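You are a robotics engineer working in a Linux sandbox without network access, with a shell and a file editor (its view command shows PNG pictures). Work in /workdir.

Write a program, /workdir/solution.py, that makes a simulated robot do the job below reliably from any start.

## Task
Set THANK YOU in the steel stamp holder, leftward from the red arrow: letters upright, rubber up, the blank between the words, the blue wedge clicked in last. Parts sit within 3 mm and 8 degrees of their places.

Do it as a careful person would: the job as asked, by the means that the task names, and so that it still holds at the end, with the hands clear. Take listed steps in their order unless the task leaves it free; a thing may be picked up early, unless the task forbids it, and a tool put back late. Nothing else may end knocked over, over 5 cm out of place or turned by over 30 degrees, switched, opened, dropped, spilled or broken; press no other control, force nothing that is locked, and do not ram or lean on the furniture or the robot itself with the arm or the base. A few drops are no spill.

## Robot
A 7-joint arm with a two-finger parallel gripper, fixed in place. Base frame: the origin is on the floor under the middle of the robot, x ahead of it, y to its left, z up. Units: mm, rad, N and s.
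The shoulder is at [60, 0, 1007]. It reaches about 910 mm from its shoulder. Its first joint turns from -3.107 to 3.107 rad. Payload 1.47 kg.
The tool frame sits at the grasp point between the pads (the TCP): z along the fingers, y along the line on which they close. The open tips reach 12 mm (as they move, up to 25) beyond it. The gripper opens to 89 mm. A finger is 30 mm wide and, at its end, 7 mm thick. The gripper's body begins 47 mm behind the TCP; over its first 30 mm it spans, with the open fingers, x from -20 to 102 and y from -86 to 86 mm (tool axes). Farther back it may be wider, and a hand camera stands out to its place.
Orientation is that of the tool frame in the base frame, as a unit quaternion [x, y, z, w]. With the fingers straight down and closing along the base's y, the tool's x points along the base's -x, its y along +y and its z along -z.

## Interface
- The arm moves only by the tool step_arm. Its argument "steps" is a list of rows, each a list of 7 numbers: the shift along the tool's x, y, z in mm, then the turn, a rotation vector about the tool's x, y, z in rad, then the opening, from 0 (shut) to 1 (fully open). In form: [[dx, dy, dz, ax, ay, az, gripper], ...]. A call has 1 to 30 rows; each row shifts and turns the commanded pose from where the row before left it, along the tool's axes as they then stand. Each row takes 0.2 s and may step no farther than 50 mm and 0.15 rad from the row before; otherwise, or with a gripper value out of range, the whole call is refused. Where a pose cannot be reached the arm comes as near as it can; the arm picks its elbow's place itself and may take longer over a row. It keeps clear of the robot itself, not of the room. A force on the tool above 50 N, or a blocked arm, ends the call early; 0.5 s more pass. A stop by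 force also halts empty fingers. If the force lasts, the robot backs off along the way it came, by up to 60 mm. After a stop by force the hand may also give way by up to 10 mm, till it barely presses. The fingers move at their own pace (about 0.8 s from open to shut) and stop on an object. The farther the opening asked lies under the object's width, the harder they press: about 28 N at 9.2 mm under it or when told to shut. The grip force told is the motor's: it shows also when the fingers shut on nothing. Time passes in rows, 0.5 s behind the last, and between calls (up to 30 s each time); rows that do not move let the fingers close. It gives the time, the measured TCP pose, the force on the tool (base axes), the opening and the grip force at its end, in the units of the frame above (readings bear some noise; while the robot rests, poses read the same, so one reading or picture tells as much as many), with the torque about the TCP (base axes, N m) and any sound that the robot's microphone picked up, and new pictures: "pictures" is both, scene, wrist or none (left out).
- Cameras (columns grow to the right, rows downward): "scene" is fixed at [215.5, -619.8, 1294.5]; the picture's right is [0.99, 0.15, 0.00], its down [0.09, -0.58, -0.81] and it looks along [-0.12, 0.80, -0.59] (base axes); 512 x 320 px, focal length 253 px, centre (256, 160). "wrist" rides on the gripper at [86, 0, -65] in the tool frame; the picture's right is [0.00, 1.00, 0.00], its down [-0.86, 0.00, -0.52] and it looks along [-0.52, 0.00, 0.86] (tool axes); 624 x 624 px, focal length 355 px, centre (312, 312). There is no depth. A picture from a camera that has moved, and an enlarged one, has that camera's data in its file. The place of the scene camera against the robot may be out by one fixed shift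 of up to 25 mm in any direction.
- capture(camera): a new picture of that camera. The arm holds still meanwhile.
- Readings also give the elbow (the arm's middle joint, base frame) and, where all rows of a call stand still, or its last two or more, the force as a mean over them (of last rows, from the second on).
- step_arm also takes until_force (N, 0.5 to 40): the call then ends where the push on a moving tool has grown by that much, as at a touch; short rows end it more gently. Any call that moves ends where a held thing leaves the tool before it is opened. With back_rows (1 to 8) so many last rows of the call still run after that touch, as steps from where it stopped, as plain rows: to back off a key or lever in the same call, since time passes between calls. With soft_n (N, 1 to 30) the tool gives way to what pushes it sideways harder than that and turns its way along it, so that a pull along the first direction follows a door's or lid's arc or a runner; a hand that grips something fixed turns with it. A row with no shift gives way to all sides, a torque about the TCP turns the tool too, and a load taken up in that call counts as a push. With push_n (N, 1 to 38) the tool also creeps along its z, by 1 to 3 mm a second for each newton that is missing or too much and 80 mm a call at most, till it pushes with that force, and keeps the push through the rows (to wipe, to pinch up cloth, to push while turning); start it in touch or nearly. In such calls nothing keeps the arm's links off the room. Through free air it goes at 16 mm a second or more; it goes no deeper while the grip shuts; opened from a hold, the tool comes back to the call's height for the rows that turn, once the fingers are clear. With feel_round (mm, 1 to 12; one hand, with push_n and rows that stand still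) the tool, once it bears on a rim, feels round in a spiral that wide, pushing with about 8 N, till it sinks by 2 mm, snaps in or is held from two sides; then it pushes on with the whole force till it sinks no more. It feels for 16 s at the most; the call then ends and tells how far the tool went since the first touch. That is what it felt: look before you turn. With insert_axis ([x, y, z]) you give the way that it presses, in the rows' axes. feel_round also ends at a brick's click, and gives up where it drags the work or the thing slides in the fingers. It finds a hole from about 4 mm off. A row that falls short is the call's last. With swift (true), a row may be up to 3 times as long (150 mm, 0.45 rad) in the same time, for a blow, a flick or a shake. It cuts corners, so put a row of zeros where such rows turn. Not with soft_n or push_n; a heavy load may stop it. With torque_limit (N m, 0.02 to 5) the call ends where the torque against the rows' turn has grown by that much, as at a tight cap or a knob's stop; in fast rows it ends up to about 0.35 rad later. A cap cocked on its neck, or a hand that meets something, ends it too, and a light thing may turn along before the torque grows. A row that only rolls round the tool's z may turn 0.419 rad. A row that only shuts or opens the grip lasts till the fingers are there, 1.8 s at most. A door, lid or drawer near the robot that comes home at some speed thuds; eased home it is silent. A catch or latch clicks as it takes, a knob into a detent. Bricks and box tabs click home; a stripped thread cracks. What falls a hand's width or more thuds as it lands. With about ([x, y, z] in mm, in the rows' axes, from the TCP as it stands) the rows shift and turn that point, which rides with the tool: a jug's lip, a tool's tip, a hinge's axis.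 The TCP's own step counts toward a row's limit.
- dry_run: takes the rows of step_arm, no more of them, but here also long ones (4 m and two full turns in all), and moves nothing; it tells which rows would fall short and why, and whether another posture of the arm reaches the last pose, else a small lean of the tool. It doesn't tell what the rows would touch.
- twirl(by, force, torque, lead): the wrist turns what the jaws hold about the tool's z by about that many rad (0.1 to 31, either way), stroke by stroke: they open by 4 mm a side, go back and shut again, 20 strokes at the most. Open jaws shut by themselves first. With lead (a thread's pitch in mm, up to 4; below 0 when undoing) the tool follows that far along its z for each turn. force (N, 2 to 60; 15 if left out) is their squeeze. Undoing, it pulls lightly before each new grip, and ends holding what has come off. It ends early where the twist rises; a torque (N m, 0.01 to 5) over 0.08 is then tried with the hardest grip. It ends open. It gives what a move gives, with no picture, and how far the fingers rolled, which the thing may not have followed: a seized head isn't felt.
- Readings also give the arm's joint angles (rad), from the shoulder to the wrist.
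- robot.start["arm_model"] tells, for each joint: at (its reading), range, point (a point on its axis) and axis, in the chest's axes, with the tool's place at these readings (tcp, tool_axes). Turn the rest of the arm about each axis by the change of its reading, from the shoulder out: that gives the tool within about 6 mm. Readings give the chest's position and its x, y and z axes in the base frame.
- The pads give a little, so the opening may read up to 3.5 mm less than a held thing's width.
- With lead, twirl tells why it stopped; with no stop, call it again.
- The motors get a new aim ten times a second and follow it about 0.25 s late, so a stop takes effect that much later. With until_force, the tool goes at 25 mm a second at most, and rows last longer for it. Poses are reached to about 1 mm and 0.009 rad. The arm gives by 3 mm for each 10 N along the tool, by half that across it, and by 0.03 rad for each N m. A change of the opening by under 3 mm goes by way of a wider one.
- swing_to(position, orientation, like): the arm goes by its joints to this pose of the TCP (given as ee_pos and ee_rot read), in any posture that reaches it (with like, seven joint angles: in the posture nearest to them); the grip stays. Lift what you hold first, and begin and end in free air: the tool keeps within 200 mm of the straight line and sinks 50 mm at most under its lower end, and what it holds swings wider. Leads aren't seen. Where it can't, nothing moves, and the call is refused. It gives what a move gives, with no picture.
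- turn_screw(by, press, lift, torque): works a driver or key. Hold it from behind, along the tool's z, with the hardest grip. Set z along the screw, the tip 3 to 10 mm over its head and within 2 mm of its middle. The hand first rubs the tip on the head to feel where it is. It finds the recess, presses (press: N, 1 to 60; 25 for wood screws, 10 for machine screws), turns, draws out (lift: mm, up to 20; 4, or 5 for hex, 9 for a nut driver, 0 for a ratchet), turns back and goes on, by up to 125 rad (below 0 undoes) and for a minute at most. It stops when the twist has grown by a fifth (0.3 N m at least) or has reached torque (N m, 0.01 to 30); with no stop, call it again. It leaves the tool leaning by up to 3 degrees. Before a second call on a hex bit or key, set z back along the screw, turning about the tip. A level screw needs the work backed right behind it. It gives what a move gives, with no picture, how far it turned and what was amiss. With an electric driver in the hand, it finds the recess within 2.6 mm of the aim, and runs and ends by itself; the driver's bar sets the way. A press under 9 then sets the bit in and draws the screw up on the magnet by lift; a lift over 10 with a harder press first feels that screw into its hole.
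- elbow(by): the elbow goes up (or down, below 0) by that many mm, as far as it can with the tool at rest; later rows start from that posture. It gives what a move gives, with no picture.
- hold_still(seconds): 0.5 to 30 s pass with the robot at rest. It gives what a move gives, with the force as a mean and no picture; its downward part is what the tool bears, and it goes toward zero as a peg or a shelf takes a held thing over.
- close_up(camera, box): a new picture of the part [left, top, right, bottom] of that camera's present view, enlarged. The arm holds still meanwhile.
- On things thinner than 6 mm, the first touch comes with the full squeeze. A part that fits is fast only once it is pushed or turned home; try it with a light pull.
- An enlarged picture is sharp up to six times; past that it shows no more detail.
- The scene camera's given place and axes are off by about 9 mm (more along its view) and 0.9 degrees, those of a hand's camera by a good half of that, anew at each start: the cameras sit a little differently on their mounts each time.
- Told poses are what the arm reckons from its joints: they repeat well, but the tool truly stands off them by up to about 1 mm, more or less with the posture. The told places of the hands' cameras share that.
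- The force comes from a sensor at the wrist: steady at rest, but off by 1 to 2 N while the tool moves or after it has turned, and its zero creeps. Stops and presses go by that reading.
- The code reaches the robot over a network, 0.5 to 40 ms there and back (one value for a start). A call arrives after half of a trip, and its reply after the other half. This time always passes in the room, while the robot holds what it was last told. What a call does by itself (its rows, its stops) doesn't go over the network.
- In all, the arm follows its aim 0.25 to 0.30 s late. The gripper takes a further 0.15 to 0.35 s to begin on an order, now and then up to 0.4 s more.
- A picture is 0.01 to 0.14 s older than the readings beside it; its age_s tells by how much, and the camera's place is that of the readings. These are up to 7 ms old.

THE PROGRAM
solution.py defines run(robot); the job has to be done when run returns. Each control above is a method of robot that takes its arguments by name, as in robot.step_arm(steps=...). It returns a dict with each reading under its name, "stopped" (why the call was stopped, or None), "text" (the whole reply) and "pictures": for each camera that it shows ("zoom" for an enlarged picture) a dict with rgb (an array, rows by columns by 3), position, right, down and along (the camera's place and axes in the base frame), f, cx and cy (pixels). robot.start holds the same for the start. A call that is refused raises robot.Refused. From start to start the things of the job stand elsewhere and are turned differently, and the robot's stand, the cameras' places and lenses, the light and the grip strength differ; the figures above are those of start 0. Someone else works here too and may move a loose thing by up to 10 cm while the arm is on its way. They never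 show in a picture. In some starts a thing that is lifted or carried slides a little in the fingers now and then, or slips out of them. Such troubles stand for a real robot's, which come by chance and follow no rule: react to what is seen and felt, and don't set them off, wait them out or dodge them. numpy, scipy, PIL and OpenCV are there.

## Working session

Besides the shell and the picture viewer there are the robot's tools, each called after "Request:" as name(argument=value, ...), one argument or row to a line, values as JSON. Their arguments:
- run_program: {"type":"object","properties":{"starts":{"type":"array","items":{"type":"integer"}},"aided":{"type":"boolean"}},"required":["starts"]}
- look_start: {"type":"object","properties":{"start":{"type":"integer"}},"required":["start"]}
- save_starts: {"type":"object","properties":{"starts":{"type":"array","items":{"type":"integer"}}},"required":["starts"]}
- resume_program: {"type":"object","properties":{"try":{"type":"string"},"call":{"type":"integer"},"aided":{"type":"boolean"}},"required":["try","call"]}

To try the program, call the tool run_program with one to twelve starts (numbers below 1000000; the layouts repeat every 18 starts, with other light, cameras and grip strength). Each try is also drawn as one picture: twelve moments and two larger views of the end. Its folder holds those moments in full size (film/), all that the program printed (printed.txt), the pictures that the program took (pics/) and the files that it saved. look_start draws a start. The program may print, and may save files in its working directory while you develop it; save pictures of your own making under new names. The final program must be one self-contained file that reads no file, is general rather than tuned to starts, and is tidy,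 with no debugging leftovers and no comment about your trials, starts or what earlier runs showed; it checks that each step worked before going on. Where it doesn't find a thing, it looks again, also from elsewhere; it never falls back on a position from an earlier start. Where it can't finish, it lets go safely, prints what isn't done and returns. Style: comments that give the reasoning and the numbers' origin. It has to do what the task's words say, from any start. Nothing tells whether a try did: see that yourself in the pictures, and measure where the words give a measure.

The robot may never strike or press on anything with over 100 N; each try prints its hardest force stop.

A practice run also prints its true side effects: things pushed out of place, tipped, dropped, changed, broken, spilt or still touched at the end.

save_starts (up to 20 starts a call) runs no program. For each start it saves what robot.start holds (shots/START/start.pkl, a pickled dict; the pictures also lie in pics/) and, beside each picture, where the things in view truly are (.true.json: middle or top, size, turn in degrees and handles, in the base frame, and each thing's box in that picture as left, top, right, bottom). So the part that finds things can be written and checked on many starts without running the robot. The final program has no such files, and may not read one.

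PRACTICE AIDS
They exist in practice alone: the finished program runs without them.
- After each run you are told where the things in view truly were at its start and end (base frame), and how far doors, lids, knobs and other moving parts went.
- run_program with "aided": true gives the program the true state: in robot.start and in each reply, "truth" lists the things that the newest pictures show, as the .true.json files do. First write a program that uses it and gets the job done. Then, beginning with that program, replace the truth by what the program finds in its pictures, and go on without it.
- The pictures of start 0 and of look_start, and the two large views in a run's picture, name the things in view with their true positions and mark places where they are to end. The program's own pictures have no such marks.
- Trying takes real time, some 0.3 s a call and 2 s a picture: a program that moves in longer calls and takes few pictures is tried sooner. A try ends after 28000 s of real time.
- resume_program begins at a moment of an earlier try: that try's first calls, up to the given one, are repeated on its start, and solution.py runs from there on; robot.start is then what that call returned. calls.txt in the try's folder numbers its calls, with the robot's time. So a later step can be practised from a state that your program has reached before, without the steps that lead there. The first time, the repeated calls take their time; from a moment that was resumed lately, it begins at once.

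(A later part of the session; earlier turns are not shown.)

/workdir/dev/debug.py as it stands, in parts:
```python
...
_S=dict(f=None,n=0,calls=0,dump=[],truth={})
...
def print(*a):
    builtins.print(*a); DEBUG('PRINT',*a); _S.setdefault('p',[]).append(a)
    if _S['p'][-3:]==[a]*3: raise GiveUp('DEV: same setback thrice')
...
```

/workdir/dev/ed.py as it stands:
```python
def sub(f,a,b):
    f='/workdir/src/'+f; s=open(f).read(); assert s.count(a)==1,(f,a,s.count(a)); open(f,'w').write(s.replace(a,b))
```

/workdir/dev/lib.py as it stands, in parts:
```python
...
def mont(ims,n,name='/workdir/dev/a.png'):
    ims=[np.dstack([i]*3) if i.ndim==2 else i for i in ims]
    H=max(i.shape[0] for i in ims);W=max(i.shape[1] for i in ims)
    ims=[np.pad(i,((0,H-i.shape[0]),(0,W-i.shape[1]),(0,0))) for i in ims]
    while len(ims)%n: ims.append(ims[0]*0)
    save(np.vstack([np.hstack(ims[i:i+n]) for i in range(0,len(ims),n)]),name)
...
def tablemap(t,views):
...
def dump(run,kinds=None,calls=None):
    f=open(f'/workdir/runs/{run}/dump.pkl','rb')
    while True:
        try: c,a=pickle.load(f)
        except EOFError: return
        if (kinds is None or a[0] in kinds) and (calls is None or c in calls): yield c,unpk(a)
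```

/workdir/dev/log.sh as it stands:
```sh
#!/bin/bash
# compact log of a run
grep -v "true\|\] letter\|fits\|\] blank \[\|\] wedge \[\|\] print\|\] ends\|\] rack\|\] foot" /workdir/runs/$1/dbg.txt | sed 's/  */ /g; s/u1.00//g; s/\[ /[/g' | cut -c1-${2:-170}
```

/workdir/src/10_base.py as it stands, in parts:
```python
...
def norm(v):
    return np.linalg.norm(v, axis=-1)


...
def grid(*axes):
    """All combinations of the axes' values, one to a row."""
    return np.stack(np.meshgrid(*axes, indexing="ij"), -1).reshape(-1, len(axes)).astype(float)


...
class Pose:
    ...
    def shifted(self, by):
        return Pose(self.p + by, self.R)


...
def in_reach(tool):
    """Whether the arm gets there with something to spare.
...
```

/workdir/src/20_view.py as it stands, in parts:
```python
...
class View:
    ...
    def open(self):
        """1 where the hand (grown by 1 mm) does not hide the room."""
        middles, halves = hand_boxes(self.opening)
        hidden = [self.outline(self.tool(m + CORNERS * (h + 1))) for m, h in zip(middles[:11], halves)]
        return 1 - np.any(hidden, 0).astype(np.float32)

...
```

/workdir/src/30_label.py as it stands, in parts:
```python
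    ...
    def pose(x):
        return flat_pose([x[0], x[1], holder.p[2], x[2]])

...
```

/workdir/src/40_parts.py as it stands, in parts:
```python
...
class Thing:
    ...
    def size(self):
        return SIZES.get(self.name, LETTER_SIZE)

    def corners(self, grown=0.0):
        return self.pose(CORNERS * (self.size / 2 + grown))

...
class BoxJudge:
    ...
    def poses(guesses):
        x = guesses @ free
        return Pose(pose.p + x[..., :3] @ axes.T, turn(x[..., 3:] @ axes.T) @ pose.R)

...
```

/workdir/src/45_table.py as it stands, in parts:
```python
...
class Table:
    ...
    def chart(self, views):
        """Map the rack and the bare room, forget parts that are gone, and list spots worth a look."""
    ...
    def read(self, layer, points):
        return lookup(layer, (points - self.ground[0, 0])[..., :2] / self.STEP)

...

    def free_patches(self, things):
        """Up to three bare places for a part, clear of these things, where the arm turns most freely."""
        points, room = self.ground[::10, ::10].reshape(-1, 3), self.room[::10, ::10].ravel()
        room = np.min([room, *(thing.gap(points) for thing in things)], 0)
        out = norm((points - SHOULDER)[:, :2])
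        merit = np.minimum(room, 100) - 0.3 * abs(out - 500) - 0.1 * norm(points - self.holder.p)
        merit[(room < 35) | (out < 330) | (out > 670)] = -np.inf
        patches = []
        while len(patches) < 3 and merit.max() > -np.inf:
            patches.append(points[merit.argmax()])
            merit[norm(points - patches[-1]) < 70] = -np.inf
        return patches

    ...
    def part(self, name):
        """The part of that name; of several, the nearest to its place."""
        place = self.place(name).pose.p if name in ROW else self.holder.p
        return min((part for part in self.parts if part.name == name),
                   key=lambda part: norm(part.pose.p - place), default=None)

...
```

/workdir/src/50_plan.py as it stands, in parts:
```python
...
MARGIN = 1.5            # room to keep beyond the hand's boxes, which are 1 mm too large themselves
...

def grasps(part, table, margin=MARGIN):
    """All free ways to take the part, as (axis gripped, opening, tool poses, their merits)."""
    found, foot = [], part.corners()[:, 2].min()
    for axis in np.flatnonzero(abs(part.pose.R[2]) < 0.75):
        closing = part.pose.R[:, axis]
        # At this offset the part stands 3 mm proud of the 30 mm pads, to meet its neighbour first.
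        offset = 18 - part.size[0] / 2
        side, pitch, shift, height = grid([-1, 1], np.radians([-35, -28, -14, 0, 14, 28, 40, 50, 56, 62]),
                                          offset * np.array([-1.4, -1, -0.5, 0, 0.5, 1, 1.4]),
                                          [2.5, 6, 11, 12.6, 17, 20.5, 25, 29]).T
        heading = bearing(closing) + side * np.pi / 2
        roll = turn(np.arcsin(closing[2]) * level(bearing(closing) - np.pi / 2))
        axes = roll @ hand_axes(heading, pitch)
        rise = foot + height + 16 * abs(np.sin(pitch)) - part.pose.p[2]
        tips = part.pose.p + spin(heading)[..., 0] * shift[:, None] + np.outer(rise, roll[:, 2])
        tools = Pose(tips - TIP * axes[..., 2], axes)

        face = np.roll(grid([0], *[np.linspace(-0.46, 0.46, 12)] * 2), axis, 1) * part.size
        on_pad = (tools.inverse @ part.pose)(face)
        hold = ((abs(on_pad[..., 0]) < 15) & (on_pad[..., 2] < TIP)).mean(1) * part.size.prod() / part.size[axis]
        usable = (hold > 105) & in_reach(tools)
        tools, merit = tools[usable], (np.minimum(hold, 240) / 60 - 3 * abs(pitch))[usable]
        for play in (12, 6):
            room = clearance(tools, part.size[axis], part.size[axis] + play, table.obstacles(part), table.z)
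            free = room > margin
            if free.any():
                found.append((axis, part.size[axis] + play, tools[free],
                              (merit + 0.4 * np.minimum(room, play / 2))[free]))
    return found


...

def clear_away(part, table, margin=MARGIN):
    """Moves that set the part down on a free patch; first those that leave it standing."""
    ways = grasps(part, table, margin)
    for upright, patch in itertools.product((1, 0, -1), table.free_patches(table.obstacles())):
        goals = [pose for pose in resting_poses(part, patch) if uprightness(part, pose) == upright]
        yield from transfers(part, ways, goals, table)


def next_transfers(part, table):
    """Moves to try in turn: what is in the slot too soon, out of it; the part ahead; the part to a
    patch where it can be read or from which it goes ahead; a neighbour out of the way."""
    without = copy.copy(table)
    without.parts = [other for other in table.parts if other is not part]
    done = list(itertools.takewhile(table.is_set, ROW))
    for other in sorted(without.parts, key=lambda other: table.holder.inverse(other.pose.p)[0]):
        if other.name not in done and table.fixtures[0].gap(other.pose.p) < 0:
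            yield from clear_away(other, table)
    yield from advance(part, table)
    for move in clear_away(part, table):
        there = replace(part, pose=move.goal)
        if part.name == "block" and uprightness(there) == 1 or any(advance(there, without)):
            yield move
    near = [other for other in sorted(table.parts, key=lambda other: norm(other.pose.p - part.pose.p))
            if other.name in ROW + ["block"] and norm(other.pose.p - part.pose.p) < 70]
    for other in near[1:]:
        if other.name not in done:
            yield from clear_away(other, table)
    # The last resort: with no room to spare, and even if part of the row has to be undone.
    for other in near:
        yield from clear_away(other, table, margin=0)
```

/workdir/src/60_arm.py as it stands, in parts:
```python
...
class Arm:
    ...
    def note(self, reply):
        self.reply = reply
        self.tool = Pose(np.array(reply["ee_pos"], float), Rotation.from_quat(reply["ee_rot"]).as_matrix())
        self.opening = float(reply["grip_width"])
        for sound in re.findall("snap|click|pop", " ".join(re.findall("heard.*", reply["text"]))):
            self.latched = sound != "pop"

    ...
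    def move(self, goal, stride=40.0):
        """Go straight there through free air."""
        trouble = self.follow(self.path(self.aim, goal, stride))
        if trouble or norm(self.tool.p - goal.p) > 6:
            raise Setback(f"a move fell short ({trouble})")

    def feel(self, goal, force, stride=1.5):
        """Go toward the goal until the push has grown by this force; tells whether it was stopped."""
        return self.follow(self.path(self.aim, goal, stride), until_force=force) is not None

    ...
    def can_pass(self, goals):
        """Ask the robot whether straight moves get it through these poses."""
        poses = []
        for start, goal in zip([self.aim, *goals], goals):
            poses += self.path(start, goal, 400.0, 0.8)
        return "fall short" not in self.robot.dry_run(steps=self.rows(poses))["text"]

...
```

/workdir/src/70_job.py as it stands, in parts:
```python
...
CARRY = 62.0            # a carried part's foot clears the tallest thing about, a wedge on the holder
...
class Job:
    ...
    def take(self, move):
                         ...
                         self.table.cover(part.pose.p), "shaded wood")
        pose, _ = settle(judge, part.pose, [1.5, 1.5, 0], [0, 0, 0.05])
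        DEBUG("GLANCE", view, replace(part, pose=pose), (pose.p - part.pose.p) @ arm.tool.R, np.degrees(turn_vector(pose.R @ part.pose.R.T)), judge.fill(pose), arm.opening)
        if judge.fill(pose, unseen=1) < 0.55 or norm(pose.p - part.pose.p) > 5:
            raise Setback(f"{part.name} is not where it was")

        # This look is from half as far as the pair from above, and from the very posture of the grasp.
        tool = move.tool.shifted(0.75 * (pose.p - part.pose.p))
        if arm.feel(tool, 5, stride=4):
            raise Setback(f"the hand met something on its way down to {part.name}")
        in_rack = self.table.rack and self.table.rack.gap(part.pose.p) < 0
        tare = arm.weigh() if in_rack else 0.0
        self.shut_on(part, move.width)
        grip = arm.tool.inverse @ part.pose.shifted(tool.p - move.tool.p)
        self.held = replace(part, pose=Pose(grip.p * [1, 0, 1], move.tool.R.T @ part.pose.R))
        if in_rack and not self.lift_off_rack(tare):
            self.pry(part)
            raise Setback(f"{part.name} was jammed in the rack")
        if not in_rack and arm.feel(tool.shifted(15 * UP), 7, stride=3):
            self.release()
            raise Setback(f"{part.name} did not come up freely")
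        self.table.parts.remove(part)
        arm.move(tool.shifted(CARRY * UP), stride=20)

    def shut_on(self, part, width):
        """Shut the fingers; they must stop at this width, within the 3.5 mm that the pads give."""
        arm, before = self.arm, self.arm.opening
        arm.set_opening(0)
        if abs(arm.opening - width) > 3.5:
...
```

```bash
cd /workdir && python3 - <<'E'
exec(open('dev/ed.py').read())
sub('50_plan.py','''def grasps(part, table, margin=MARGIN):
    """All free ways to take the part, as (axis gripped, opening, tool poses, their merits)."""
    found, foot = [], part.corners()[:, 2].min()
    for axis in np.flatnonzero(abs(part.pose.R[2]) < 0.75):
        closing = part.pose.R[:, axis]
        # At this offset the part stands 3 mm proud of the 30 mm pads, to meet its neighbour first.
        offset = 18 - part.size[0] / 2
        side, pitch, shift, height = grid([-1, 1], np.radians([-35, -28, -14, 0, 14, 28, 40, 50, 56, 62]),
                                          offset * np.array([-1.4, -1, -0.5, 0, 0.5, 1, 1.4]),
                                          [2.5, 6, 11, 12.6, 17, 20.5, 25, 29]).T
''','''def grasps(part, table, tight=False):
    """All free ways to take the part, as (axis gripped, opening, tool poses, their merits).

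    Tight ones keep no margin and may hold only a corner, or the 6 mm of a block that lies in the slot.
    """
    found, foot = [], part.corners()[:, 2].min()
    # At this offset the part stands 3 mm proud of the 30 mm pads, to meet its neighbour first.
    offset = 18 - part.size[0] / 2
    shifts = offset * np.array([-1.4, -1, -0.5, 0, 0.5, 1, 1.4] + tight * [-2.6, -2.3, -1.9, 1.9, 2.3, 2.6])
    heights = [2.5, 6, 11, 17, 20.5] + tight * [12.6, 25, 29]
    pitches = np.radians([-35, -28, -14, 0, 14, 28, 40, 50, 56, 62])
    side, pitch, shift, height = grid([-1, 1], pitches, shifts, heights).T
    for axis in np.flatnonzero(abs(part.pose.R[2]) < (0.75 if tight else 0.6)):
        closing = part.pose.R[:, axis]
''')
sub('50_plan.py','free = room > margin','free = room > (0 if tight else MARGIN)')
sub('50_plan.py','def clear_away(part, table, margin=MARGIN):','def clear_away(part, table, tight=False):')
sub('50_plan.py','ways = grasps(part, table, margin)','ways = grasps(part, table, tight)')
sub('50_plan.py','clear_away(other, table, margin=0)','clear_away(other, table, tight=True)')
sub('70_job.py','''        if arm.feel(tool, 5, stride=4):
''','''        if arm.feel(tool, 5, stride=4) and norm(arm.tool.p - tool.p) > 2:
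''')
E
time python3 dev/fuzz.py 039_start112 long18 across across; sed -n 1,200p src/20_view.py | grep -n "colours" -A32 | sed -n 1,60p
```

```text
holder [526.82 315.2  760.05]
long18 {'own': 19}
   across block 4 [ 3.4   5.   25.65] [-0.67 -0.    0.74] 0
across {'own': 22, 'NONE': 1, 'other': 1}
   across block 5 [-14.6   -5.    23.53] [-0.85 -0.   -0.52] 0
   across block 5 [-11.6    5.    25.54] [-0.69 -0.    0.73] 0
across {'own': 22, 'NONE': 2}
55:    def colours(self):
56-        """How surely, 0 to 1, each pixel shows a material.
57-
58-        Measured tints: wood (0.13, 0.28) but as far as (0.2, 0.22) in the hand's shade, rack
59-        (0.25, 0.28), rubber (0.22 to 0.33, 0.1), red arrow (1, 0.15), wedge (-0.5, -0.6) or a quarter
60-        of that where its gloss mirrors the table.
61-        """
62-        a, b = self.tint[..., 0], self.tint[..., 1]
63-        yellowish, reddish = ramp(b - 1.5 * a, -0.03, 0.03), ramp(a - 1.4 * b, -0.03, 0.03)
64-        warm = ramp(b, 0.11, 0.19) * ramp(b, 0.54, 0.44) * (1 - reddish)
65-        return {"plain": ramp(norm(self.tint), 0.13, 0.08),
66-                "wood": warm * yellowish,
67-                "shaded wood": warm * (0.75 + 0.25 * yellowish),
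68-                "rack": ramp(a, 0.13, 0.2) * (1 - yellowish) * (1 - reddish),
69-                "rubber": ramp(a, 0.08, 0.16) * ramp(a, 0.7, 0.55) * reddish,
70-                "blue": ramp(a + b, -0.12, -0.26) * ramp(0.4 * a - b, -0.03, 0.03)}
71-
72-    @cached_property
73-    def smooth(self):
74-        """True away from lines and edges; grain and soft shadows stay under the limit."""
75-        light = np.log(self.rgb.mean(-1) + 6)
76-        return abs(blur(light, 1.0) - blur(light, 2.5)) < 0.035
77-
78-
79-def ramp(x, zero, one):
80-    return np.clip((x - zero) / (one - zero), 0, 1)
81-
82-
83-def lookup(image, pixels):
84-    """The picture's values at any array of pixels; 0 outside it."""
85-    flat = pixels.reshape(-1, 2).astype(np.float32)
86-    padded = np.pad(flat, ((0, -len(flat) % 1024), (0, 0)))      # remap takes sides under 32767
87-    values = cv2.remap(image, padded.reshape(-1, 1024, 2), None, cv2.INTER_LINEAR)
real	0m15.684s
user	0m15.802s
sys	0m0.152s
```

```bash
cd /workdir && cat > dev/t30.py <<'E'
exec(open('/workdir/dev/lib.py').read())
DEBUG=lambda *a:None
ims=[]
for run in sys.argv[1:]:
    c,a=next(dump(run,['MAP'])); t=a[1]; t.spots=t.chart(a[2])
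    im=tablemap(t,a[2])[::-1].copy()
    if hasattr(t,'inland'):
        im[abs(t.inland-2)<2]=(255,0,0); im[abs(t.inland-INLAND)<2]=(255,0,255)
        print(run,t.read(t.inland,t.holder.p),t.read(t.inland,t.rack.pose.p))
    ims.append(cv2.resize(im[::-1],(480,480),interpolation=cv2.INTER_AREA))
mont(ims,3)
E
python3 dev/t30.py 039_start112 035_start43 034_start35
```

```text
(no output)
```

View /workdir/dev/a.png

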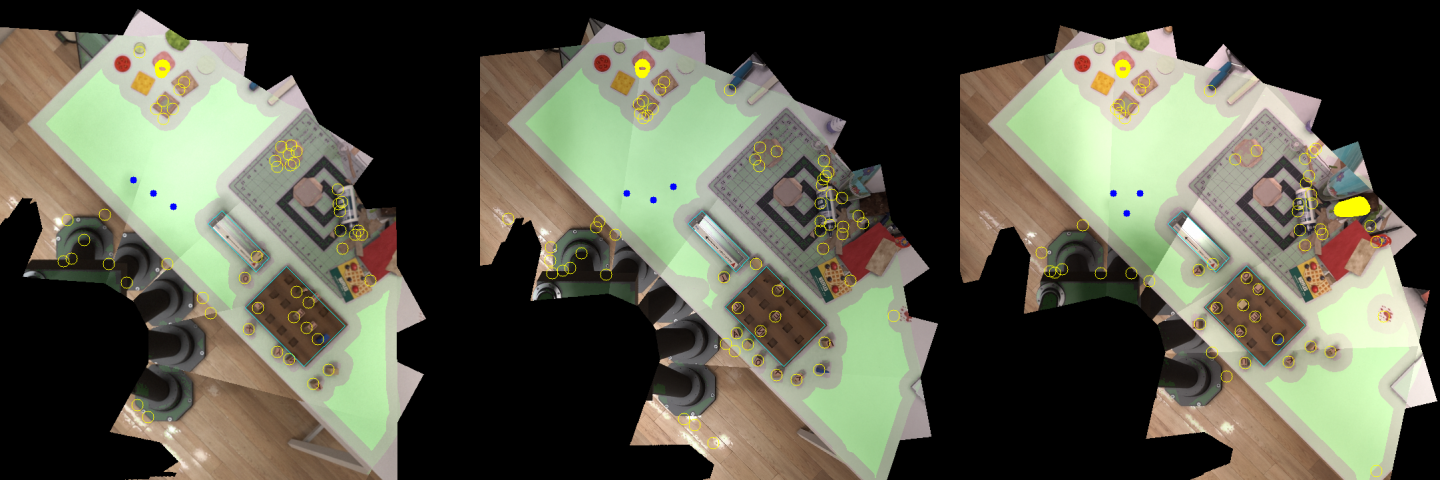

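```bash
cd /workdir && python3 - <<'E'
exec(open('dev/ed.py').read())
sub('45_table.py','''    def free_patches(self, things):''','''    def way_inward(self, point):
        """The least shift that gets the point 130 mm from the table's edges, twice as far as a part tumbles.

        The table is convex, so it spans all the wide stretches of bare room.
        """
        wide = cv2.findNonZero((self.room > 35).astype(np.uint8))
        top = np.zeros(self.room.shape, np.uint8)
        if wide is not None:
            cv2.fillConvexPoly(top, cv2.convexHull(wide), 1)
        shifts = (self.ground[35 + self.STEP * cv2.distanceTransform(top, cv2.DIST_L2, 5) > 130] - point) * [1, 1, 0]
        return shifts[norm(shifts).argmin()] if len(shifts) else np.zeros(3)

    def free_patches(self, things):''')
sub('70_job.py','''        arm.move(tool.shifted(CARRY * UP), stride=20)
''','''        arm.move(tool.shifted(CARRY * UP), stride=20)
        # Away from the edge before anything else: a part that falls to the floor is out of reach.
        inward = arm.aim.shifted(self.table.way_inward(part.pose.p))
        if 20 < norm(inward.p - arm.aim.p) < 130 and in_reach(inward) and arm.can_pass([inward]):
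            arm.move(inward, stride=30)
''')
E
cat > dev/drop.py <<'E'

# practice only: let go of carried parts at random, to exercise the recovery
import sys as _sys
_follow=Arm.follow; _init=Job.__init__
def _ji(s,r):
    _init(s,r); _S['job']=s; _S['rng']=np.random.default_rng(int(r.start['pictures']['wrist']['rgb'].sum())); _S['drops']=0
Job.__init__=_ji
def _fo(s,poses,**o):
    j=_S['job']; rng=_S['rng']; who=_sys._getframe(2).f_code.co_name; me=_sys._getframe(1).f_code.co_name
    if j.held and me=='move' and _S['drops']<8 and s.tool.p[2]-j.table.z>85 and rng.random()<{'carry':.22,'insert':.33,'take':.15}.get(who,0):
        _S['drops']+=1
        k=rng.integers(0,len(poses)); poses=(poses+[poses[-1]]*5)[:k+5]
        if k>24: _follow(s,poses[:k-20]); poses=poses[k-20:]; k=20
        rows=s.rows(poses)
        for r in rows[k:]: r[6]=(s.opening+12)/89
        s.note(s.robot.step_arm(steps=rows,pictures='wrist')); s.aim=s.tool
        DEBUG('PRINT','DROP',j.held.name,who)
        _follow(s,[s.aim]*2)
        return 'dropped %d'%_S['drops']
    return _follow(s,poses,**o)
Arm.follow=_fo
E
cat src/*.py dev/debug.py dev/drop.py > solution.py
```

```text
(no output)
```

Request:
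run_program(
  starts=[46,47,48,49,50,51],
  aided=true,
)

```text
start 46: the program ran to its end; ended at 1009 s after 800 calls; force stops 0; side effects: type n on the floor; picture: runs/045_start46/film.png
truly, at the start (base frame, mm): letter t block middle [371.0, 333.0, 777.0], turned 22.0 degrees; letter h block middle [541.0, 63.0, 777.0], turned -149.0 degrees; letter a block middle [413.0, 238.0, 777.0], turned 36.0 degrees; letter n block middle [616.0, 18.0, 777.0], turned 43.0 degrees; letter k block middle [512.0, 100.0, 777.0], turned -149.0 degrees; blank stamp block middle [745.0, 47.0, 776.0], turned -124.0 degrees; letter y block middle [450.0, 152.0, 777.0], turned 13.0 degrees; letter o block middle [563.0, 303.0, 785.0], turned -45.0 degrees; letter u block middle [621.0, 157.0, 785.0], turned -45.0 degrees; blue wedge middle [714.0, 102.0, 778.0], turned -20.0 degrees; letter f block middle [475.0, 215.0, 785.0], turned -45.0 degrees; letter e block middle [587.0, 191.0, 785.0], turned -45.0 degrees; letter stamp rack middle [587.0, 191.0, 767.0], turned -45.0 degrees; letter l block middle [597.0, 269.0, 785.0], turned -45.0 degrees; steel stamp holder middle [417.0, 417.0, 769.0], turned -45.0 degrees
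truly, at the end (base frame, mm): letter t block middle [478.0, 365.0, 783.0], turned -45.0 degrees; letter n block middle [371.0, 119.0, 9.0], turned -171.0 degrees; letter k block middle [221.0, 500.0, 777.0], turned 150.0 degrees; blank stamp block middle [745.0, 47.0, 776.0], turned -124.0 degrees; letter y block middle [450.0, 152.0, 777.0], turned 13.0 degrees; letter o block middle [563.0, 303.0, 785.0], turned -45.0 degrees; letter u block middle [621.0, 157.0, 785.0], turned -45.0 degrees; blue wedge middle [714.0, 102.0, 778.0], turned -20.0 degrees
truly, parts that move: inner tile bottom flap turns from 180 (shut) to 0 (open) degrees: 12.1 at the start, 12.1 to 12.1 on the way, 12.1 at the end; inner tile left flap turns from 180 (shut) to 0 (open) degrees: 16.1 at the start, 16.1 to 16.1 on the way, 16.1 at the end; outer tile bottom flap turns from 180 (shut) to 0 (open) degrees: 10.1 at the start, 10.1 to 10.1 on the way, 10.1 at the end; inner tile right flap turns from 180 (shut) to 0 (open) degrees: 28.1 at the start, 28.1 to 28.1 on the way, 28.1 at the end; inner tile top flap turns from 180 (shut) to 0 (open) degrees: 34 at the start, 34 to 34 on the way, 34 at the end; outer tile right flap turns from 180 (shut) to 0 (open) degrees: 14.1 at the start, 14.1 to 14.1 on the way, 14.1 at the end; outer tile left flap turns from 180 (shut) to 0 (open) degrees: 9.1 at the start, 9.1 to 9.1 on the way, 9.1 at the end; outer tile top flap turns from 180 (shut) to 0 (open) degrees: 30.1 at the start, 30.1 to 30.1 on the way, 30.1 at the end
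Looking again: a move fell short (stopped in row 10: the held thing left the tool; the commanded pose is now the measured one).
Looking again: a move fell short (dropped 1).
Looking again: a move fell short (dropped 2).
Looking again: a move fell short (dropped 3).
Looking again: a move fell short (stopped in row 8: the held thing left the tool; the commanded pose is now the measured one).
Looking again: a move fell short (dropped 4).
Looking again: a move fell short (dropped 5).
Looking again: N is not found.
Looking again: N is not found.
Looking again: N is not found.
Not finished: DEV: same setback thrice.  Not set: N, K, blank, Y, O, U, wedge.

start 47: the program ran to its end; ended at 1296 s after 954 calls; force stops 0; side effects: none; picture: runs/045_start47/film.png
truly, at the start (base frame, mm): letter t block middle [649.0, -57.0, 777.0], turned 19.0 degrees; letter h block middle [710.0, 150.0, 785.0], turned -45.0 degrees; letter a block middle [498.0, 183.0, 777.0], turned -62.0 degrees; letter n block middle [776.0, -24.0, 777.0], turned -37.0 degrees; letter k block middle [476.0, 132.0, 777.0], turned -51.0 degrees; blank stamp block middle [628.0, 290.0, 776.0], turned -131.0 degrees; letter y block middle [599.0, 8.0, 777.0], turned -31.0 degrees; letter o block middle [417.0, 243.0, 777.0], turned 57.0 degrees; letter u block middle [551.0, 54.0, 777.0], turned -9.0 degrees; blue wedge middle [470.0, 224.0, 778.0], turned -21.0 degrees; steel stamp holder middle [488.0, 346.0, 769.0], turned -45.0 degrees; letter f block middle [555.0, 130.0, 785.0], turned -45.0 degrees; letter l block middle [676.0, 184.0, 785.0], turned -45.0 degrees; letter e block middle [666.0, 106.0, 785.0], turned -45.0 degrees; letter stamp rack middle [666.0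, 106.0, 767.0], turned -45.0 degrees; inner tile bottom flap middle [667.0, 467.0, 763.0], turned to 12.1 degrees (shut 180.0, open 0.0)
truly, at the end (base frame, mm): letter t block middle [548.0, 293.0, 783.0], turned -45.0 degrees; letter h block middle [535.0, 305.0, 783.0], turned 135.0 degrees; letter a block middle [522.0, 318.0, 783.0], turned -46.0 degrees; letter n block middle [510.0, 331.0, 783.0], turned -46.0 degrees; letter k block middle [497.0, 344.0, 783.0], turned -46.0 degrees; blank stamp block middle [484.0, 357.0, 782.0], turned -46.0 degrees; letter y block middle [472.0, 370.0, 783.0], turned -46.0 degrees; letter o block middle [459.0, 383.0, 783.0], turned 134.0 degrees; letter u block middle [446.0, 395.0, 783.0], turned -46.0 degrees; blue wedge middle [434.0, 408.0, 784.0], turned 134.0 degrees; steel stamp holder middle [488.0, 346.0, 769.0], turned -45.0 degrees; letter f block middle [554.0, 130.0, 785.0], turned -45.0 degrees; letter l block middle [676.0, 184.0, 785.0], turned -45.0 degrees; letter e block middle [666.0, 106.0, 785.0], turned -45.0 degrees; bread tile middle [693.0, 492.0, 762.0], turned -46.0 degrees; letter stamp rack middle [666.0, 106.0, 767.0], turned -45.0 degrees
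truly, parts that move: inner tile bottom flap turns from 180 (shut) to 0 (open) degrees: 12.1 at the start, 12.1 to 12.1 on the way, 12.1 at the end; inner tile left flap turns from 180 (shut) to 0 (open) degrees: 16.1 at the start, 16.1 to 16.1 on the way, 16.1 at the end; outer tile bottom flap turns from 180 (shut) to 0 (open) degrees: 10.1 at the start, 10.1 to 10.1 on the way, 10.1 at the end; inner tile right flap turns from 180 (shut) to 0 (open) degrees: 28.1 at the start, 28.1 to 28.1 on the way, 28.1 at the end
Looking again: a move fell short (dropped 1).
Looking again: a move fell short (dropped 2).
Looking again: T is not where it was.
Looking again: a move fell short (dropped 3).
Looking again: a move fell short (dropped 4).
Looking again: a move fell short (dropped 5).
Looking again: a move fell short (dropped 6).
Looking again: a move fell short (dropped 7).
Looking again: a move fell short (stopped in row 16: the held thing left the tool; the commanded pose is now the measured one).
Looking again: a move fell short (dropped 8).
THANK YOU is set and the wedge has clicked in.

start 48: the program ran to its end; ended at 1523 s after 1074 calls; force stops 0; side effects: none; picture: runs/045_start48/film.png
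truly, at the start (base frame, mm): letter t block middle [542.0, 7.0, 785.0], turned -45.0 degrees; letter h block middle [397.0, 77.0, 777.0], turned -149.0 degrees; letter a block middle [484.0, 231.0, 777.0], turned -36.0 degrees; letter n block middle [706.0, -20.0, 777.0], turned 18.0 degrees; letter k block middle [629.0, 95.0, 785.0], turned -45.0 degrees; blank stamp block middle [334.0, 189.0, 776.0], turned -67.0 degrees; letter y block middle [564.0, -100.0, 777.0], turned -141.0 degrees; letter o block middle [282.0, 178.0, 777.0], turned -123.0 degrees; letter u block middle [465.0, 1.0, 777.0], turned -178.0 degrees; blue wedge middle [621.0, -63.0, 778.0], turned 6.0 degrees; letter f block middle [440.0, 109.0, 785.0], turned -45.0 degrees; letter e block middle [552.0, 85.0, 785.0], turned -45.0 degrees; letter l block middle [561.0, 163.0, 785.0], turned -45.0 degrees; letter stamp rack middle [552.0, 85.0, 767.0], turned -45.0 degrees; steel stamp holder middle [382.0, 311.0, 769.0], turned -45.0 degrees; printed box card middle [717.0, 194.0, 762.0], turned -63.0 degrees
truly, at the end (base frame, mm): letter t block middle [442.0, 258.0, 783.0], turned -45.0 degrees; letter h block middle [430.0, 271.0, 783.0], turned 135.0 degrees; letter a block middle [417.0, 284.0, 783.0], turned -45.0 degrees; letter n block middle [404.0, 297.0, 783.0], turned -45.0 degrees; letter k block middle [391.0, 309.0, 783.0], turned -45.0 degrees; blank stamp block middle [379.0, 322.0, 782.0], turned 135.0 degrees; letter y block middle [366.0, 334.0, 783.0], turned -45.0 degrees; letter o block middle [353.0, 347.0, 783.0], turned -45.0 degrees; letter u block middle [340.0, 360.0, 783.0], turned -45.0 degrees; blue wedge middle [327.0, 373.0, 784.0], turned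 135.0 degrees; steel stamp holder middle [382.0, 311.0, 769.0], turned -45.0 degrees; letter f block middle [440.0, 109.0, 785.0], turned -45.0 degrees; letter l block middle [561.0, 163.0, 785.0], turned -45.0 degrees; inner tile bottom flap middle [561.0, 432.0, 763.0], turned to 12.1 degrees (shut 180.0, open 0.0); letter e block middle [552.0, 85.0, 785.0], turned -45.0 degrees; letter stamp rack middle [552.0, 85.0, 767.0], turned -45.0 degrees
truly, parts that move: inner tile bottom flap turns from 180 (shut) to 0 (open) degrees: 12.1 at the start, 12.1 to 12.1 on the way, 12.1 at the end; inner tile left flap turns from 180 (shut) to 0 (open) degrees: 16.1 at the start, 16.1 to 16.1 on the way, 16.1 at the end; outer tile bottom flap turns from 180 (shut) to 0 (open) degrees: 10.1 at the start, 10.1 to 10.1 on the way, 10.1 at the end; outer tile right flap turns from 180 (shut) to 0 (open) degrees: 14.1 at the start, 14.1 to 14.1 on the way, 14.1 at the end; inner tile right flap turns from 180 (shut) to 0 (open) degrees: 28.1 at the start, 28.1 to 28.1 on the way, 28.1 at the end; outer tile left flap turns from 180 (shut) to 0 (open) degrees: 9.1 at the start, 9.1 to 9.1 on the way, 9.1 at the end
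Looking again: a move fell short (dropped 1).
Looking again: a move fell short (dropped 2).
Looking again: a move fell short (dropped 3).
Looking again: a move fell short (dropped 4).
Looking again: a move fell short (dropped 5).
Looking again: a move fell short (dropped 6).
Looking again: a move fell short (dropped 7).
Looking again: a move fell short (dropped 8).
THANK YOU is set and the wedge has clicked in.

start 49: the program ran to its end; ended at 471 s after 334 calls; force stops 0; side effects: none; picture: runs/045_start49/film.png
truly, at the start (base frame, mm): letter t block middle [535.0, 232.0, 777.0], turned 67.0 degrees; letter h block middle [217.0, 410.0, 777.0], turned -133.0 degrees; letter a block middle [201.0, 525.0, 777.0], turned 68.0 degrees; letter n block middle [435.0, 170.0, 777.0], turned -69.0 degrees; letter k block middle [493.0, 186.0, 777.0], turned 151.0 degrees; blank stamp block middle [350.0, 251.0, 776.0], turned 10.0 degrees; letter y block middle [318.0, 301.0, 769.0], turned 27.0 degrees; letter o block middle [391.0, 211.0, 777.0], turned -132.0 degrees; letter u block middle [581.0, 251.0, 777.0], turned -126.0 degrees; blue wedge middle [478.0, 300.0, 786.0], turned -45.0 degrees; letter f block middle [298.0, 392.0, 785.0], turned -45.0 degrees; letter e block middle [410.0, 368.0, 785.0], turned -45.0 degrees; letter l block middle [420.0, 446.0, 785.0], turned -45.0 degrees; letter stamp rack middle [410.0, 368.0, 767.0], turned -45.0 degrees; steel stamp holder middle [240.0, 594.0, 769.0], turned -45.0 degrees; printed box card middle [575.0, 476.0, 762.0], turned -63.0 degrees
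truly, at the end (base frame, mm): letter t block middle [300.0, 541.0, 783.0], turned -45.0 degrees; letter h block middle [287.0, 553.0, 783.0], turned 135.0 degrees; letter a block middle [217.0, 523.0, 771.0], turned -91.0 degrees; letter n block middle [435.0, 170.0, 777.0], turned -69.0 degrees; letter k block middle [493.0, 186.0, 777.0], turned 151.0 degrees; blank stamp block middle [350.0, 251.0, 776.0], turned 10.0 degrees; letter y block middle [318.0, 301.0, 769.0], turned 27.0 degrees; letter o block middle [391.0, 211.0, 777.0], turned -132.0 degrees; letter u block middle [581.0, 251.0, 777.0], turned -126.0 degrees; blue wedge middle [478.0, 300.0, 786.0], turned -45.0 degrees; steel stamp holder middle [240.0, 594.0, 769.0], turned -45.0 degrees; letter f block middle [298.0, 392.0, 785.0], turned -45.0 degrees; letter e block middle [410.0, 368.0, 785.0], turned -45.0 degrees; letter stamp rack middle [410.0, 368.0, 767.0], turned -45.0 degrees; bread tile middle [445.0, 740.0, 762.0], turned -46.0 degrees; grey craft mat middle [495.0, 707.0, 761.0], turned -45.0 degrees
truly, parts that move: inner tile bottom flap turns from 180 (shut) to 0 (open) degrees: 12.1 at the start, 12.1 to 12.1 on the way, 12.1 at the end; inner tile left flap turns from 180 (shut) to 0 (open) degrees: 16.1 at the start, 16.1 to 16.1 on the way, 16.1 at the end; outer tile bottom flap turns from 180 (shut) to 0 (open) degrees: 10.1 at the start, 10.1 to 10.1 on the way, 10.1 at the end
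Looking again: a move fell short (dropped 1).
Looking again: a move fell short (dropped 2).
Looking again: a move fell short (dropped 3).
Looking again: a move fell short (dropped 4).
Looking again: a move fell short (out of reach).
Looking again: a move fell short (out of reach).
Looking again: a move fell short (out of reach).
Not finished: DEV: same setback thrice.  Not set: A, N, K, blank, Y, O, U, wedge.

start 50: the program ran to its end; ended at 1368 s after 1001 calls; force stops 0; side effects: none; picture: runs/045_start50/film.png
truly, at the start (base frame, mm): letter t block middle [246.0, 334.0, 777.0], turned -170.0 degrees; letter h block middle [700.0, 121.0, 777.0], turned 128.0 degrees; letter a block middle [476.0, 354.0, 777.0], turned 108.0 degrees; letter n block middle [382.0, 174.0, 777.0], turned 21.0 degrees; letter k block middle [594.0, 201.0, 785.0], turned -45.0 degrees; blank stamp block middle [600.0, 18.0, 776.0], turned -54.0 degrees; letter y block middle [332.0, 245.0, 777.0], turned -100.0 degrees; letter o block middle [490.0, 35.0, 777.0], turned 107.0 degrees; letter u block middle [550.0, 157.0, 785.0], turned -45.0 degrees; blue wedge middle [635.0, 95.0, 778.0], turned -52.0 degrees; letter f block middle [404.0, 215.0, 785.0], turned -45.0 degrees; steel stamp holder middle [346.0, 417.0, 769.0], turned -45.0 degrees; letter e block middle [516.0, 191.0, 785.0], turned -45.0 degrees; letter l block middle [526.0, 269.0, 785.0], turned -45.0 degrees; letter stamp rack middle [516.0, 191.0, 767.0], turned -45.0 degrees
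truly, at the end (base frame, mm): letter t block middle [407.0, 364.0, 783.0], turned -45.0 degrees; letter h block middle [394.0, 377.0, 783.0], turned 135.0 degrees; letter a block middle [381.0, 389.0, 783.0], turned -45.0 degrees; letter n block middle [368.0, 402.0, 783.0], turned -45.0 degrees; letter k block middle [356.0, 415.0, 783.0], turned -45.0 degrees; blank stamp block middle [343.0, 428.0, 782.0], turned 135.0 degrees; letter y block middle [330.0, 440.0, 783.0], turned -45.0 degrees; letter o block middle [317.0, 453.0, 783.0], turned 135.0 degrees; letter u block middle [304.0, 466.0, 783.0], turned -45.0 degrees; blue wedge middle [292.0, 479.0, 784.0], turned 135.0 degrees; steel stamp holder middle [346.0, 417.0, 769.0], turned -45.0 degrees; letter f block middle [404.0, 215.0, 785.0], turned -45.0 degrees; letter l block middle [526.0, 269.0, 785.0], turned -45.0 degrees; letter e block middle [516.0, 191.0, 785.0], turned -45.0 degrees; letter stamp rack middle [516.0, 191.0, 767.0], turned -45.0 degrees; grey craft mat middle [601.0, 531.0, 761.0], turned -45.0 degrees
truly, parts that move: inner tile bottom flap turns from 180 (shut) to 0 (open) degrees: 12.1 at the start, 12.1 to 12.1 on the way, 12.1 at the end; inner tile left flap turns from 180 (shut) to 0 (open) degrees: 16.1 at the start, 16.1 to 16.1 on the way, 16.1 at the end; outer tile bottom flap turns from 180 (shut) to 0 (open) degrees: 10.1 at the start, 10.1 to 10.1 on the way, 10.1 at the end; outer tile left flap turns from 180 (shut) to 0 (open) degrees: 9.1 at the start, 9.1 to 9.1 on the way, 9.1 at the end; inner tile right flap turns from 180 (shut) to 0 (open) degrees: 28.1 at the start, 28.1 to 28.1 on the way, 28.1 at the end
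Looking again: a move fell short (stopped in row 14: the held thing left the tool; the commanded pose is now the measured one).
Looking again: a move fell short (dropped 1).
Looking again: a move fell short (dropped 2).
Looking again: a move fell short (stopped in row 9: the held thing left the tool; the commanded pose is now the measured one).
Looking again: a move fell short (dropped 3).
Looking again: a swing fell short (the held thing left the tool; the commanded pose is now the measured one).
Looking again: a move fell short (dropped 4).
Looking again: a move fell short (dropped 5).
Looking again: a move fell short (dropped 6).
Looking again: a move fell short (dropped 7).
Looking again: a move fell short (dropped 8).
THANK YOU is set and the wedge has clicked in.

start 51: the program ran to its end; ended at 753 s after 600 calls; force stops 0; side effects: none; picture: runs/045_start51/film.png
truly, at the start (base frame, mm): letter t block middle [465.0, 143.0, 777.0], turned -162.0 degrees; letter h block middle [693.0, 96.0, 777.0], turned 0.0 degrees; letter a block middle [508.0, 393.0, 777.0], turned 147.0 degrees; letter n block middle [598.0, 61.0, 777.0], turned -68.0 degrees; letter k block middle [711.0, 137.0, 777.0], turned -131.0 degrees; blank stamp block middle [528.0, 76.0, 776.0], turned -64.0 degrees; letter y block middle [358.0, 303.0, 777.0], turned 83.0 degrees; letter o block middle [527.0, 338.0, 785.0], turned -45.0 degrees; letter u block middle [505.0, 115.0, 777.0], turned -9.0 degrees; blue wedge middle [389.0, 332.0, 778.0], turned 140.0 degrees; letter e block middle [551.0, 226.0, 785.0], turned -45.0 degrees; letter stamp rack middle [551.0, 226.0, 767.0], turned -45.0 degrees; letter f block middle [440.0, 250.0, 785.0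], turned -45.0 degrees; letter l block middle [561.0, 304.0, 785.0], turned -45.0 degrees
truly, at the end (base frame, mm): letter t block middle [442.0, 400.0, 783.0], turned -45.0 degrees; letter h block middle [430.0, 413.0, 783.0], turned -45.0 degrees; letter a block middle [464.0, 345.0, 777.0], turned 139.0 degrees; letter n block middle [598.0, 61.0, 777.0], turned -68.0 degrees; letter k block middle [711.0, 137.0, 777.0], turned -131.0 degrees; blank stamp block middle [528.0, 76.0, 776.0], turned -64.0 degrees; letter y block middle [358.0, 303.0, 777.0], turned 83.0 degrees; letter o block middle [527.0, 338.0, 785.0], turned -45.0 degrees; letter u block middle [505.0, 115.0, 777.0], turned -9.0 degrees; blue wedge middle [389.0, 332.0, 778.0], turned 140.0 degrees
truly, parts that move: inner tile bottom flap turns from 180 (shut) to 0 (open) degrees: 12.1 at the start, 12.1 to 12.1 on the way, 12.1 at the end; inner tile left flap turns from 180 (shut) to 0 (open) degrees: 16.1 at the start, 16.1 to 16.1 on the way, 16.1 at the end; outer tile bottom flap turns from 180 (shut) to 0 (open) degrees: 10.1 at the start, 10.1 to 10.1 on the way, 10.1 at the end; inner tile right flap turns from 180 (shut) to 0 (open) degrees: 28.1 at the start, 28.1 to 28.1 on the way, 28.1 at the end; inner tile top flap turns from 180 (shut) to 0 (open) degrees: 34 at the start, 34 to 34 on the way, 34 at the end; outer tile right flap turns from 180 (shut) to 0 (open) degrees: 14.1 at the start, 14.1 to 14.1 on the way, 14.1 at the end; outer tile left flap turns from 180 (shut) to 0 (open) degrees: 9.1 at the start, 9.1 to 9.1 on the way, 9.1 at the end; outer tile top flap turns from 180 (shut) to 0 (open) degrees: 30.1 at the start, 30.1 to 30.1 on the way, 30.1 at the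 end
Looking again: a move fell short (dropped 1).
Looking again: a move fell short (dropped 2).
Looking again: a move fell short (dropped 3).
Looking again: a move fell short (dropped 4).
Looking again: A is not found.
Looking again: A is not found.
Looking again: A is not found.
Not finished: DEV: same setback thrice.  Not set: A, N, K, blank, Y, O, U, wedge.
```

```bash
cd /workdir; echo == 46; grep -n "DROP\|MOVE\|letter n block\|heard\|STOP\|fall short" runs/045_start46/dbg.txt | tail -22 | cut -c1-170; echo == 49; bash dev/log.sh 045_start49 230 | tail -14; echo == 51; grep -n "DROP\|letter a block\|MAP\|PRINT" runs/045_start51/dbg.txt | tail -12 | cut -c1-150;  bash dev/log.sh 045_start51 150 | tail -28
```

```text
== 46
365:[481]    true letter n block 579.00 85.00 842.00 95.00 0
366:[482] STOP step_arm stopped in row 8: the held thing left the tool; the commanded pose is now the measured one
367:[482]    true letter n block 537.00 88.00 769.00 20.00 90
369:[482] PRINT DROP N carry
396:[519] MOVE K False 18.00 30.00 0.00 [-9.   0.  28.7] [221.13 501.15 776.38]
414:[544] MOVE block False 22.00 34.00 62.00 [-11.94   0.    26.45] [281.13 401.15 776.38]
416:[549]    true letter n block 537.00 88.00 769.00 101.00 90
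417:[550]    true letter n block 538.00 88.00 784.00 98.00 90
418:[551]    true letter n block 537.00 88.00 831.00 117.00 90
419:[552]    true letter n block 537.00 88.00 831.00 116.00 90
420:[553]    true letter n block 585.00 137.00 831.00 108.00 90
421:[554]    true letter n block 585.00 137.00 831.00 107.00 90
422:[555] TEXT step_arm heard: thud
423:[555]    true letter n block 295.00 82.00 30.00 162.00 156
424:[555] PRINT DROP block carry
425:[556]    true letter n block 371.00 119.00 9.00 -171.00 90
481:[635] TEXT dry_run would fall short: row 1 (row 1: the arm would meet the robot's body; short by 147.0 mm and 0.0 rad; no clear posture reaches the last pose from her
483:[639] TEXT dry_run would fall short: row 1 (row 1: the arm would meet the robot's body; short by 133.0 mm and 0.0 rad; no clear posture reaches the last pose from her
515:[698] TEXT dry_run would fall short: row 1 (row 1: the arm would meet the robot's body; short by 105.0 mm and 0.0 rad; no clear posture reaches the last pose from her
527:[718] TEXT dry_run would fall short: row 1 (row 1: the arm would meet the robot's body; short by 109.0 mm and 0.0 rad; no clear posture reaches the last pose from her
576:[795] TEXT dry_run would fall short: row 1 (row 1: the arm would meet the robot's body; short by 161.0 mm and 0.0 rad; no clear posture reaches the last pose from her
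578:[799] TEXT dry_run would fall short: row 1 (row 1: the arm would meet the robot's body; short by 165.0 mm and 0.0 rad; no clear posture reaches the last pose from her
== 49
[319] MOVE block False 18.00 30.00 62.00 [-8.06 -0. 29.48] [202.96 476.66 776.94]
[322] GLANCE block[258.9 551.3 788.9]y135u-0.00 [-0.45 0.1 -0.85] [0. 0. -0.47] 0.96 29.40
[329] TEXT step_arm out of reach, approached as far as the arm can: row 3 (row 3: joint 6 at its end (1 is at the shoulder); short by 5.0 mm and 0.087 rad)
[329] PRINT DROP block carry
[330] PRINT Looking again: a move fell short (dropped 4).
[331] TEXT step_arm out of reach, approached as far as the arm can: row 1 (row 1: joint 6 at its end (1 is at the shoulder); short by 22.0 mm and 0.0 rad)
[331] PRINT Looking again: a move fell short (out of reach).
[332] TEXT step_arm out of reach, approached as far as the arm can: row 1 (row 1: joint 6 at its end (1 is at the shoulder); short by 10.0 mm and 0.0 rad)
[332] PRINT Looking again: a move fell short (out of reach).
[333] TEXT step_arm out of reach, approached as far as the arm can: row 1 (row 1: joint 5, 6 at its end (1 is at the shoulder); short by 25.0 mm and 0.0 rad)
[333] PRINT Looking again: a move fell short (out of reach).
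[334] TEXT step_arm out of reach, approached as far as the arm can: row 1 (row 1: joint 5, 6 at its end (1 is at the shoulder); short by 17.0 mm and 0.0 rad)
[334] PRINT Not finished: DEV: same setback thrice. Not set: A, N, K, blank, Y, O, U, wedge.
[334] CPU 75.27
== 51
254:[344]    true letter a block 508.00 395.00 839.00 147.00 0
255:[345]    true letter a block 433.00 370.00 846.00 -44.00 1
260:[348]    true letter a block 464.00 345.00 777.00 139.00 180
261:[348] PRINT DROP A insert
262:[349] PRINT Looking again: a move fell short (dropped 4).
264:[361] MAP 32
321:[421] PRINT Looking again: A is not found.
324:[434] MAP 37
382:[508] PRINT Looking again: A is not found.
384:[519] MAP 38
450:[599] PRINT Looking again: A is not found.
451:[600] PRINT Not finished: DEV: same setback thrice.  Not set: A, N, K, blank, Y, O, U, wedge.
[523] ROW 2 H [-0.4 0.2] T [-0.1 0.2]
[527] PAIR [354.49 489.51 759.02] 
[527] ROW 2 H [-0.4 0.2] T [-0.1 0.2]
[531] PAIR [405.83 137.26 759.02] 
[535] PAIR [458.49 88.59 759.02] U[506.2 115.9 776. ]y-9 
[539] PAIR [299.16 245.26 759.02] 
[543] PAIR [144.49 375.26 759.02] 
[547] PAIR [687.83 446.59 759.02] 
[551] PAIR [222.49 328.59 759.02] 
[555] PAIR [161.16 832.59 759.02] 
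[559] PAIR [778.49 336.59 759.02] 
[563] PAIR [371.83 -142.08 759.02] 
[567] PAIR [390.49 -53.41 759.02] 
[570] REFUSED swing_to it found no way there; nothing moved
[571] TEXT dry_run would fall short: row 1 (row 1: the arm would meet the robot's body; short by 53.0 mm and 0.0 rad; no clear posture reaches the las
[575] PAIR [754.49 480.59 759.02] 
[578] REFUSED swing_to it found no way there; nothing moved
[579] TEXT dry_run would fall short: row 1 (row 1: the arm would meet the robot's body; short by 130.0 mm and 0.0 rad; no clear posture reaches the la
[583] PAIR [128.49 248.59 759.02] 
[586] REFUSED swing_to it found no way there; nothing moved
[587] TEXT dry_run would fall short: row 1 (row 1: the arm would meet the robot's body; short by 32.0 mm and 0.0 rad; no clear posture reaches the las
[591] PAIR [712.49 560.59 759.02] wedge[684.1 553.9 787.2]y10u0.19 
[595] PAIR [-165.51 866.59 759.02] 
[598] REFUSED swing_to it found no way there; nothing moved
[599] TEXT dry_run would fall short: row 1 (row 1: the arm would meet the robot's body; short by 141.0 mm and 0.0 rad; no clear posture reaches the la
[599] PRINT Looking again: A is not found.
[600] PRINT Not finished: DEV: same setback thrice. Not set: A, N, K, blank, Y, O, U, wedge.
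[600] CPU 156.87
```

```bash
cd /workdir && grep "PAIR *\[4[2-9][0-9.]* *3[0-9]\|\] blank \[4[567][0-9.]* *3[345]\|\] letter \[4[567][0-9.]* *3[345]" runs/045_start51/dbg.txt | tail -12 | cut -c1-250;  bash dev/log.sh 045_start51 150 | grep -A14 "^\[361\] MAP"; cat dev/show.py
```

```text
[127] PAIR   [471.83  37.92 759.02]  
[184] PAIR   [426.39 417.98 759.02] T[441.3 402.4 782. ]y-45u1.00 
[256] PAIR   [424.38 413.97 759.02] T[436.6 390.5 794. ]y-45u1.00 
[276] blank [472.16  35.59 759.02] 0.87 0.60 0.35 0.35 1.03 [-0.49  0.82 -0.28] [ 1.29 -1.85 12.28] [0.65 0.11] [0.94 0.09] [0.66 0.14] [0.94 0.18]
[280] PAIR   [436.83 390.8  759.02] T[436.6 390.7 794. ]y-45u1.00 
[304] PAIR   [430.32 412.37 759.02] T[443.2 400.3 782. ]y-45u1.00 
[373] blank [465.49 345.59 759.02] 1.63 1.11 0.96 0.80 1.64 [ 0.   -0.01  1.  ] [-0.3  -0.25  2.79] [0.91 0.66] [0.9  0.68] [0.94 0.78] [0.94 0.77]
[373] PAIR   [466.49 344.59 759.02] blank[465.2 345.9 775. ]y139u1.00 
[361] MAP 32
[365] PAIR [419.22 425.68 759.02] H[431. 413.7 782. ]y136 T[443.9 400.9 782. ]y-45 
[365] ROW 2 H [-0.4 0.2] T [-0.1 0.2]
[369] PAIR [355.19 488.93 759.02] 
[369] ROW 2 H [-0.4 0.2] T [-0.1 0.2]
[373] PAIR [466.49 344.59 759.02] blank[465.2 345.9 775. ]y139 
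[377] PAIR [454.49 103.92 759.02] U[505.9 115.7 776. ]y-8 
[381] PAIR [193.83 353.26 759.02] 
[385] PAIR [101.16 435.26 759.02] 
[389] PAIR [714.49 449.26 759.02] 
[393] PAIR [428.49 -52.74 759.02] 
[397] PAIR [157.83 837.92 759.02] 
[401] PAIR [413.16 -142.08 759.02] 
[405] PAIR [707.83 563.26 759.02] wedge[682.3 553.5 791.7]y9u0.20 
[409] PAIR [755.83 496.59 759.02] 
exec(open('/workdir/dev/lib.py').read())
run,kinds,size,n=sys.argv[1],sys.argv[2].split(','),int(sys.argv[3]),int(sys.argv[4]); calls=set()
for a in sys.argv[5:]:
    calls|=set(range(*map(int,a.split('-')))) if '-' in a else {int(a)}
ims=[]
for c,a in dump(run,kinds,calls or None):
    if a[0]=='PAIR': new=[draw(v,a[3]) for v in a[1]]
    elif a[0]=='MAP':
        t=a[1]; P=t.parts; t.chart(a[2]); t.spots=a[3]; t.parts=P; new=[np.ascontiguousarray(tablemap(t,a[2]))]
    else: new=[draw(a[1],[a[2]] if isinstance(a[2],Thing) else [])]
    for im in new:
        cv2.putText(im,f'{a[0]} {c}',(5,25),0,.8,(255,255,0),2); ims.append(cv2.resize(im,(size,size),interpolation=cv2.INTER_AREA))
mont(ims,n)
```

```bash
cd /workdir && grep "^\[373\]" runs/045_start51/dbg.txt | cut -c1-200; python3 dev/show.py 045_start51 PAIR 520 2 373
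```

```text
[373] blank [465.49 345.59 759.02] 1.63 1.11 0.96 0.80 1.64 [ 0.   -0.01  1.  ] [-0.3  -0.25  2.79] [0.91 0.66] [0.9  0.68] [0.94 0.78] [0.94 0.77]
[373] PAIR   [466.49 344.59 759.02] blank[465.2 345.9 775. ]y139u1.00 
```

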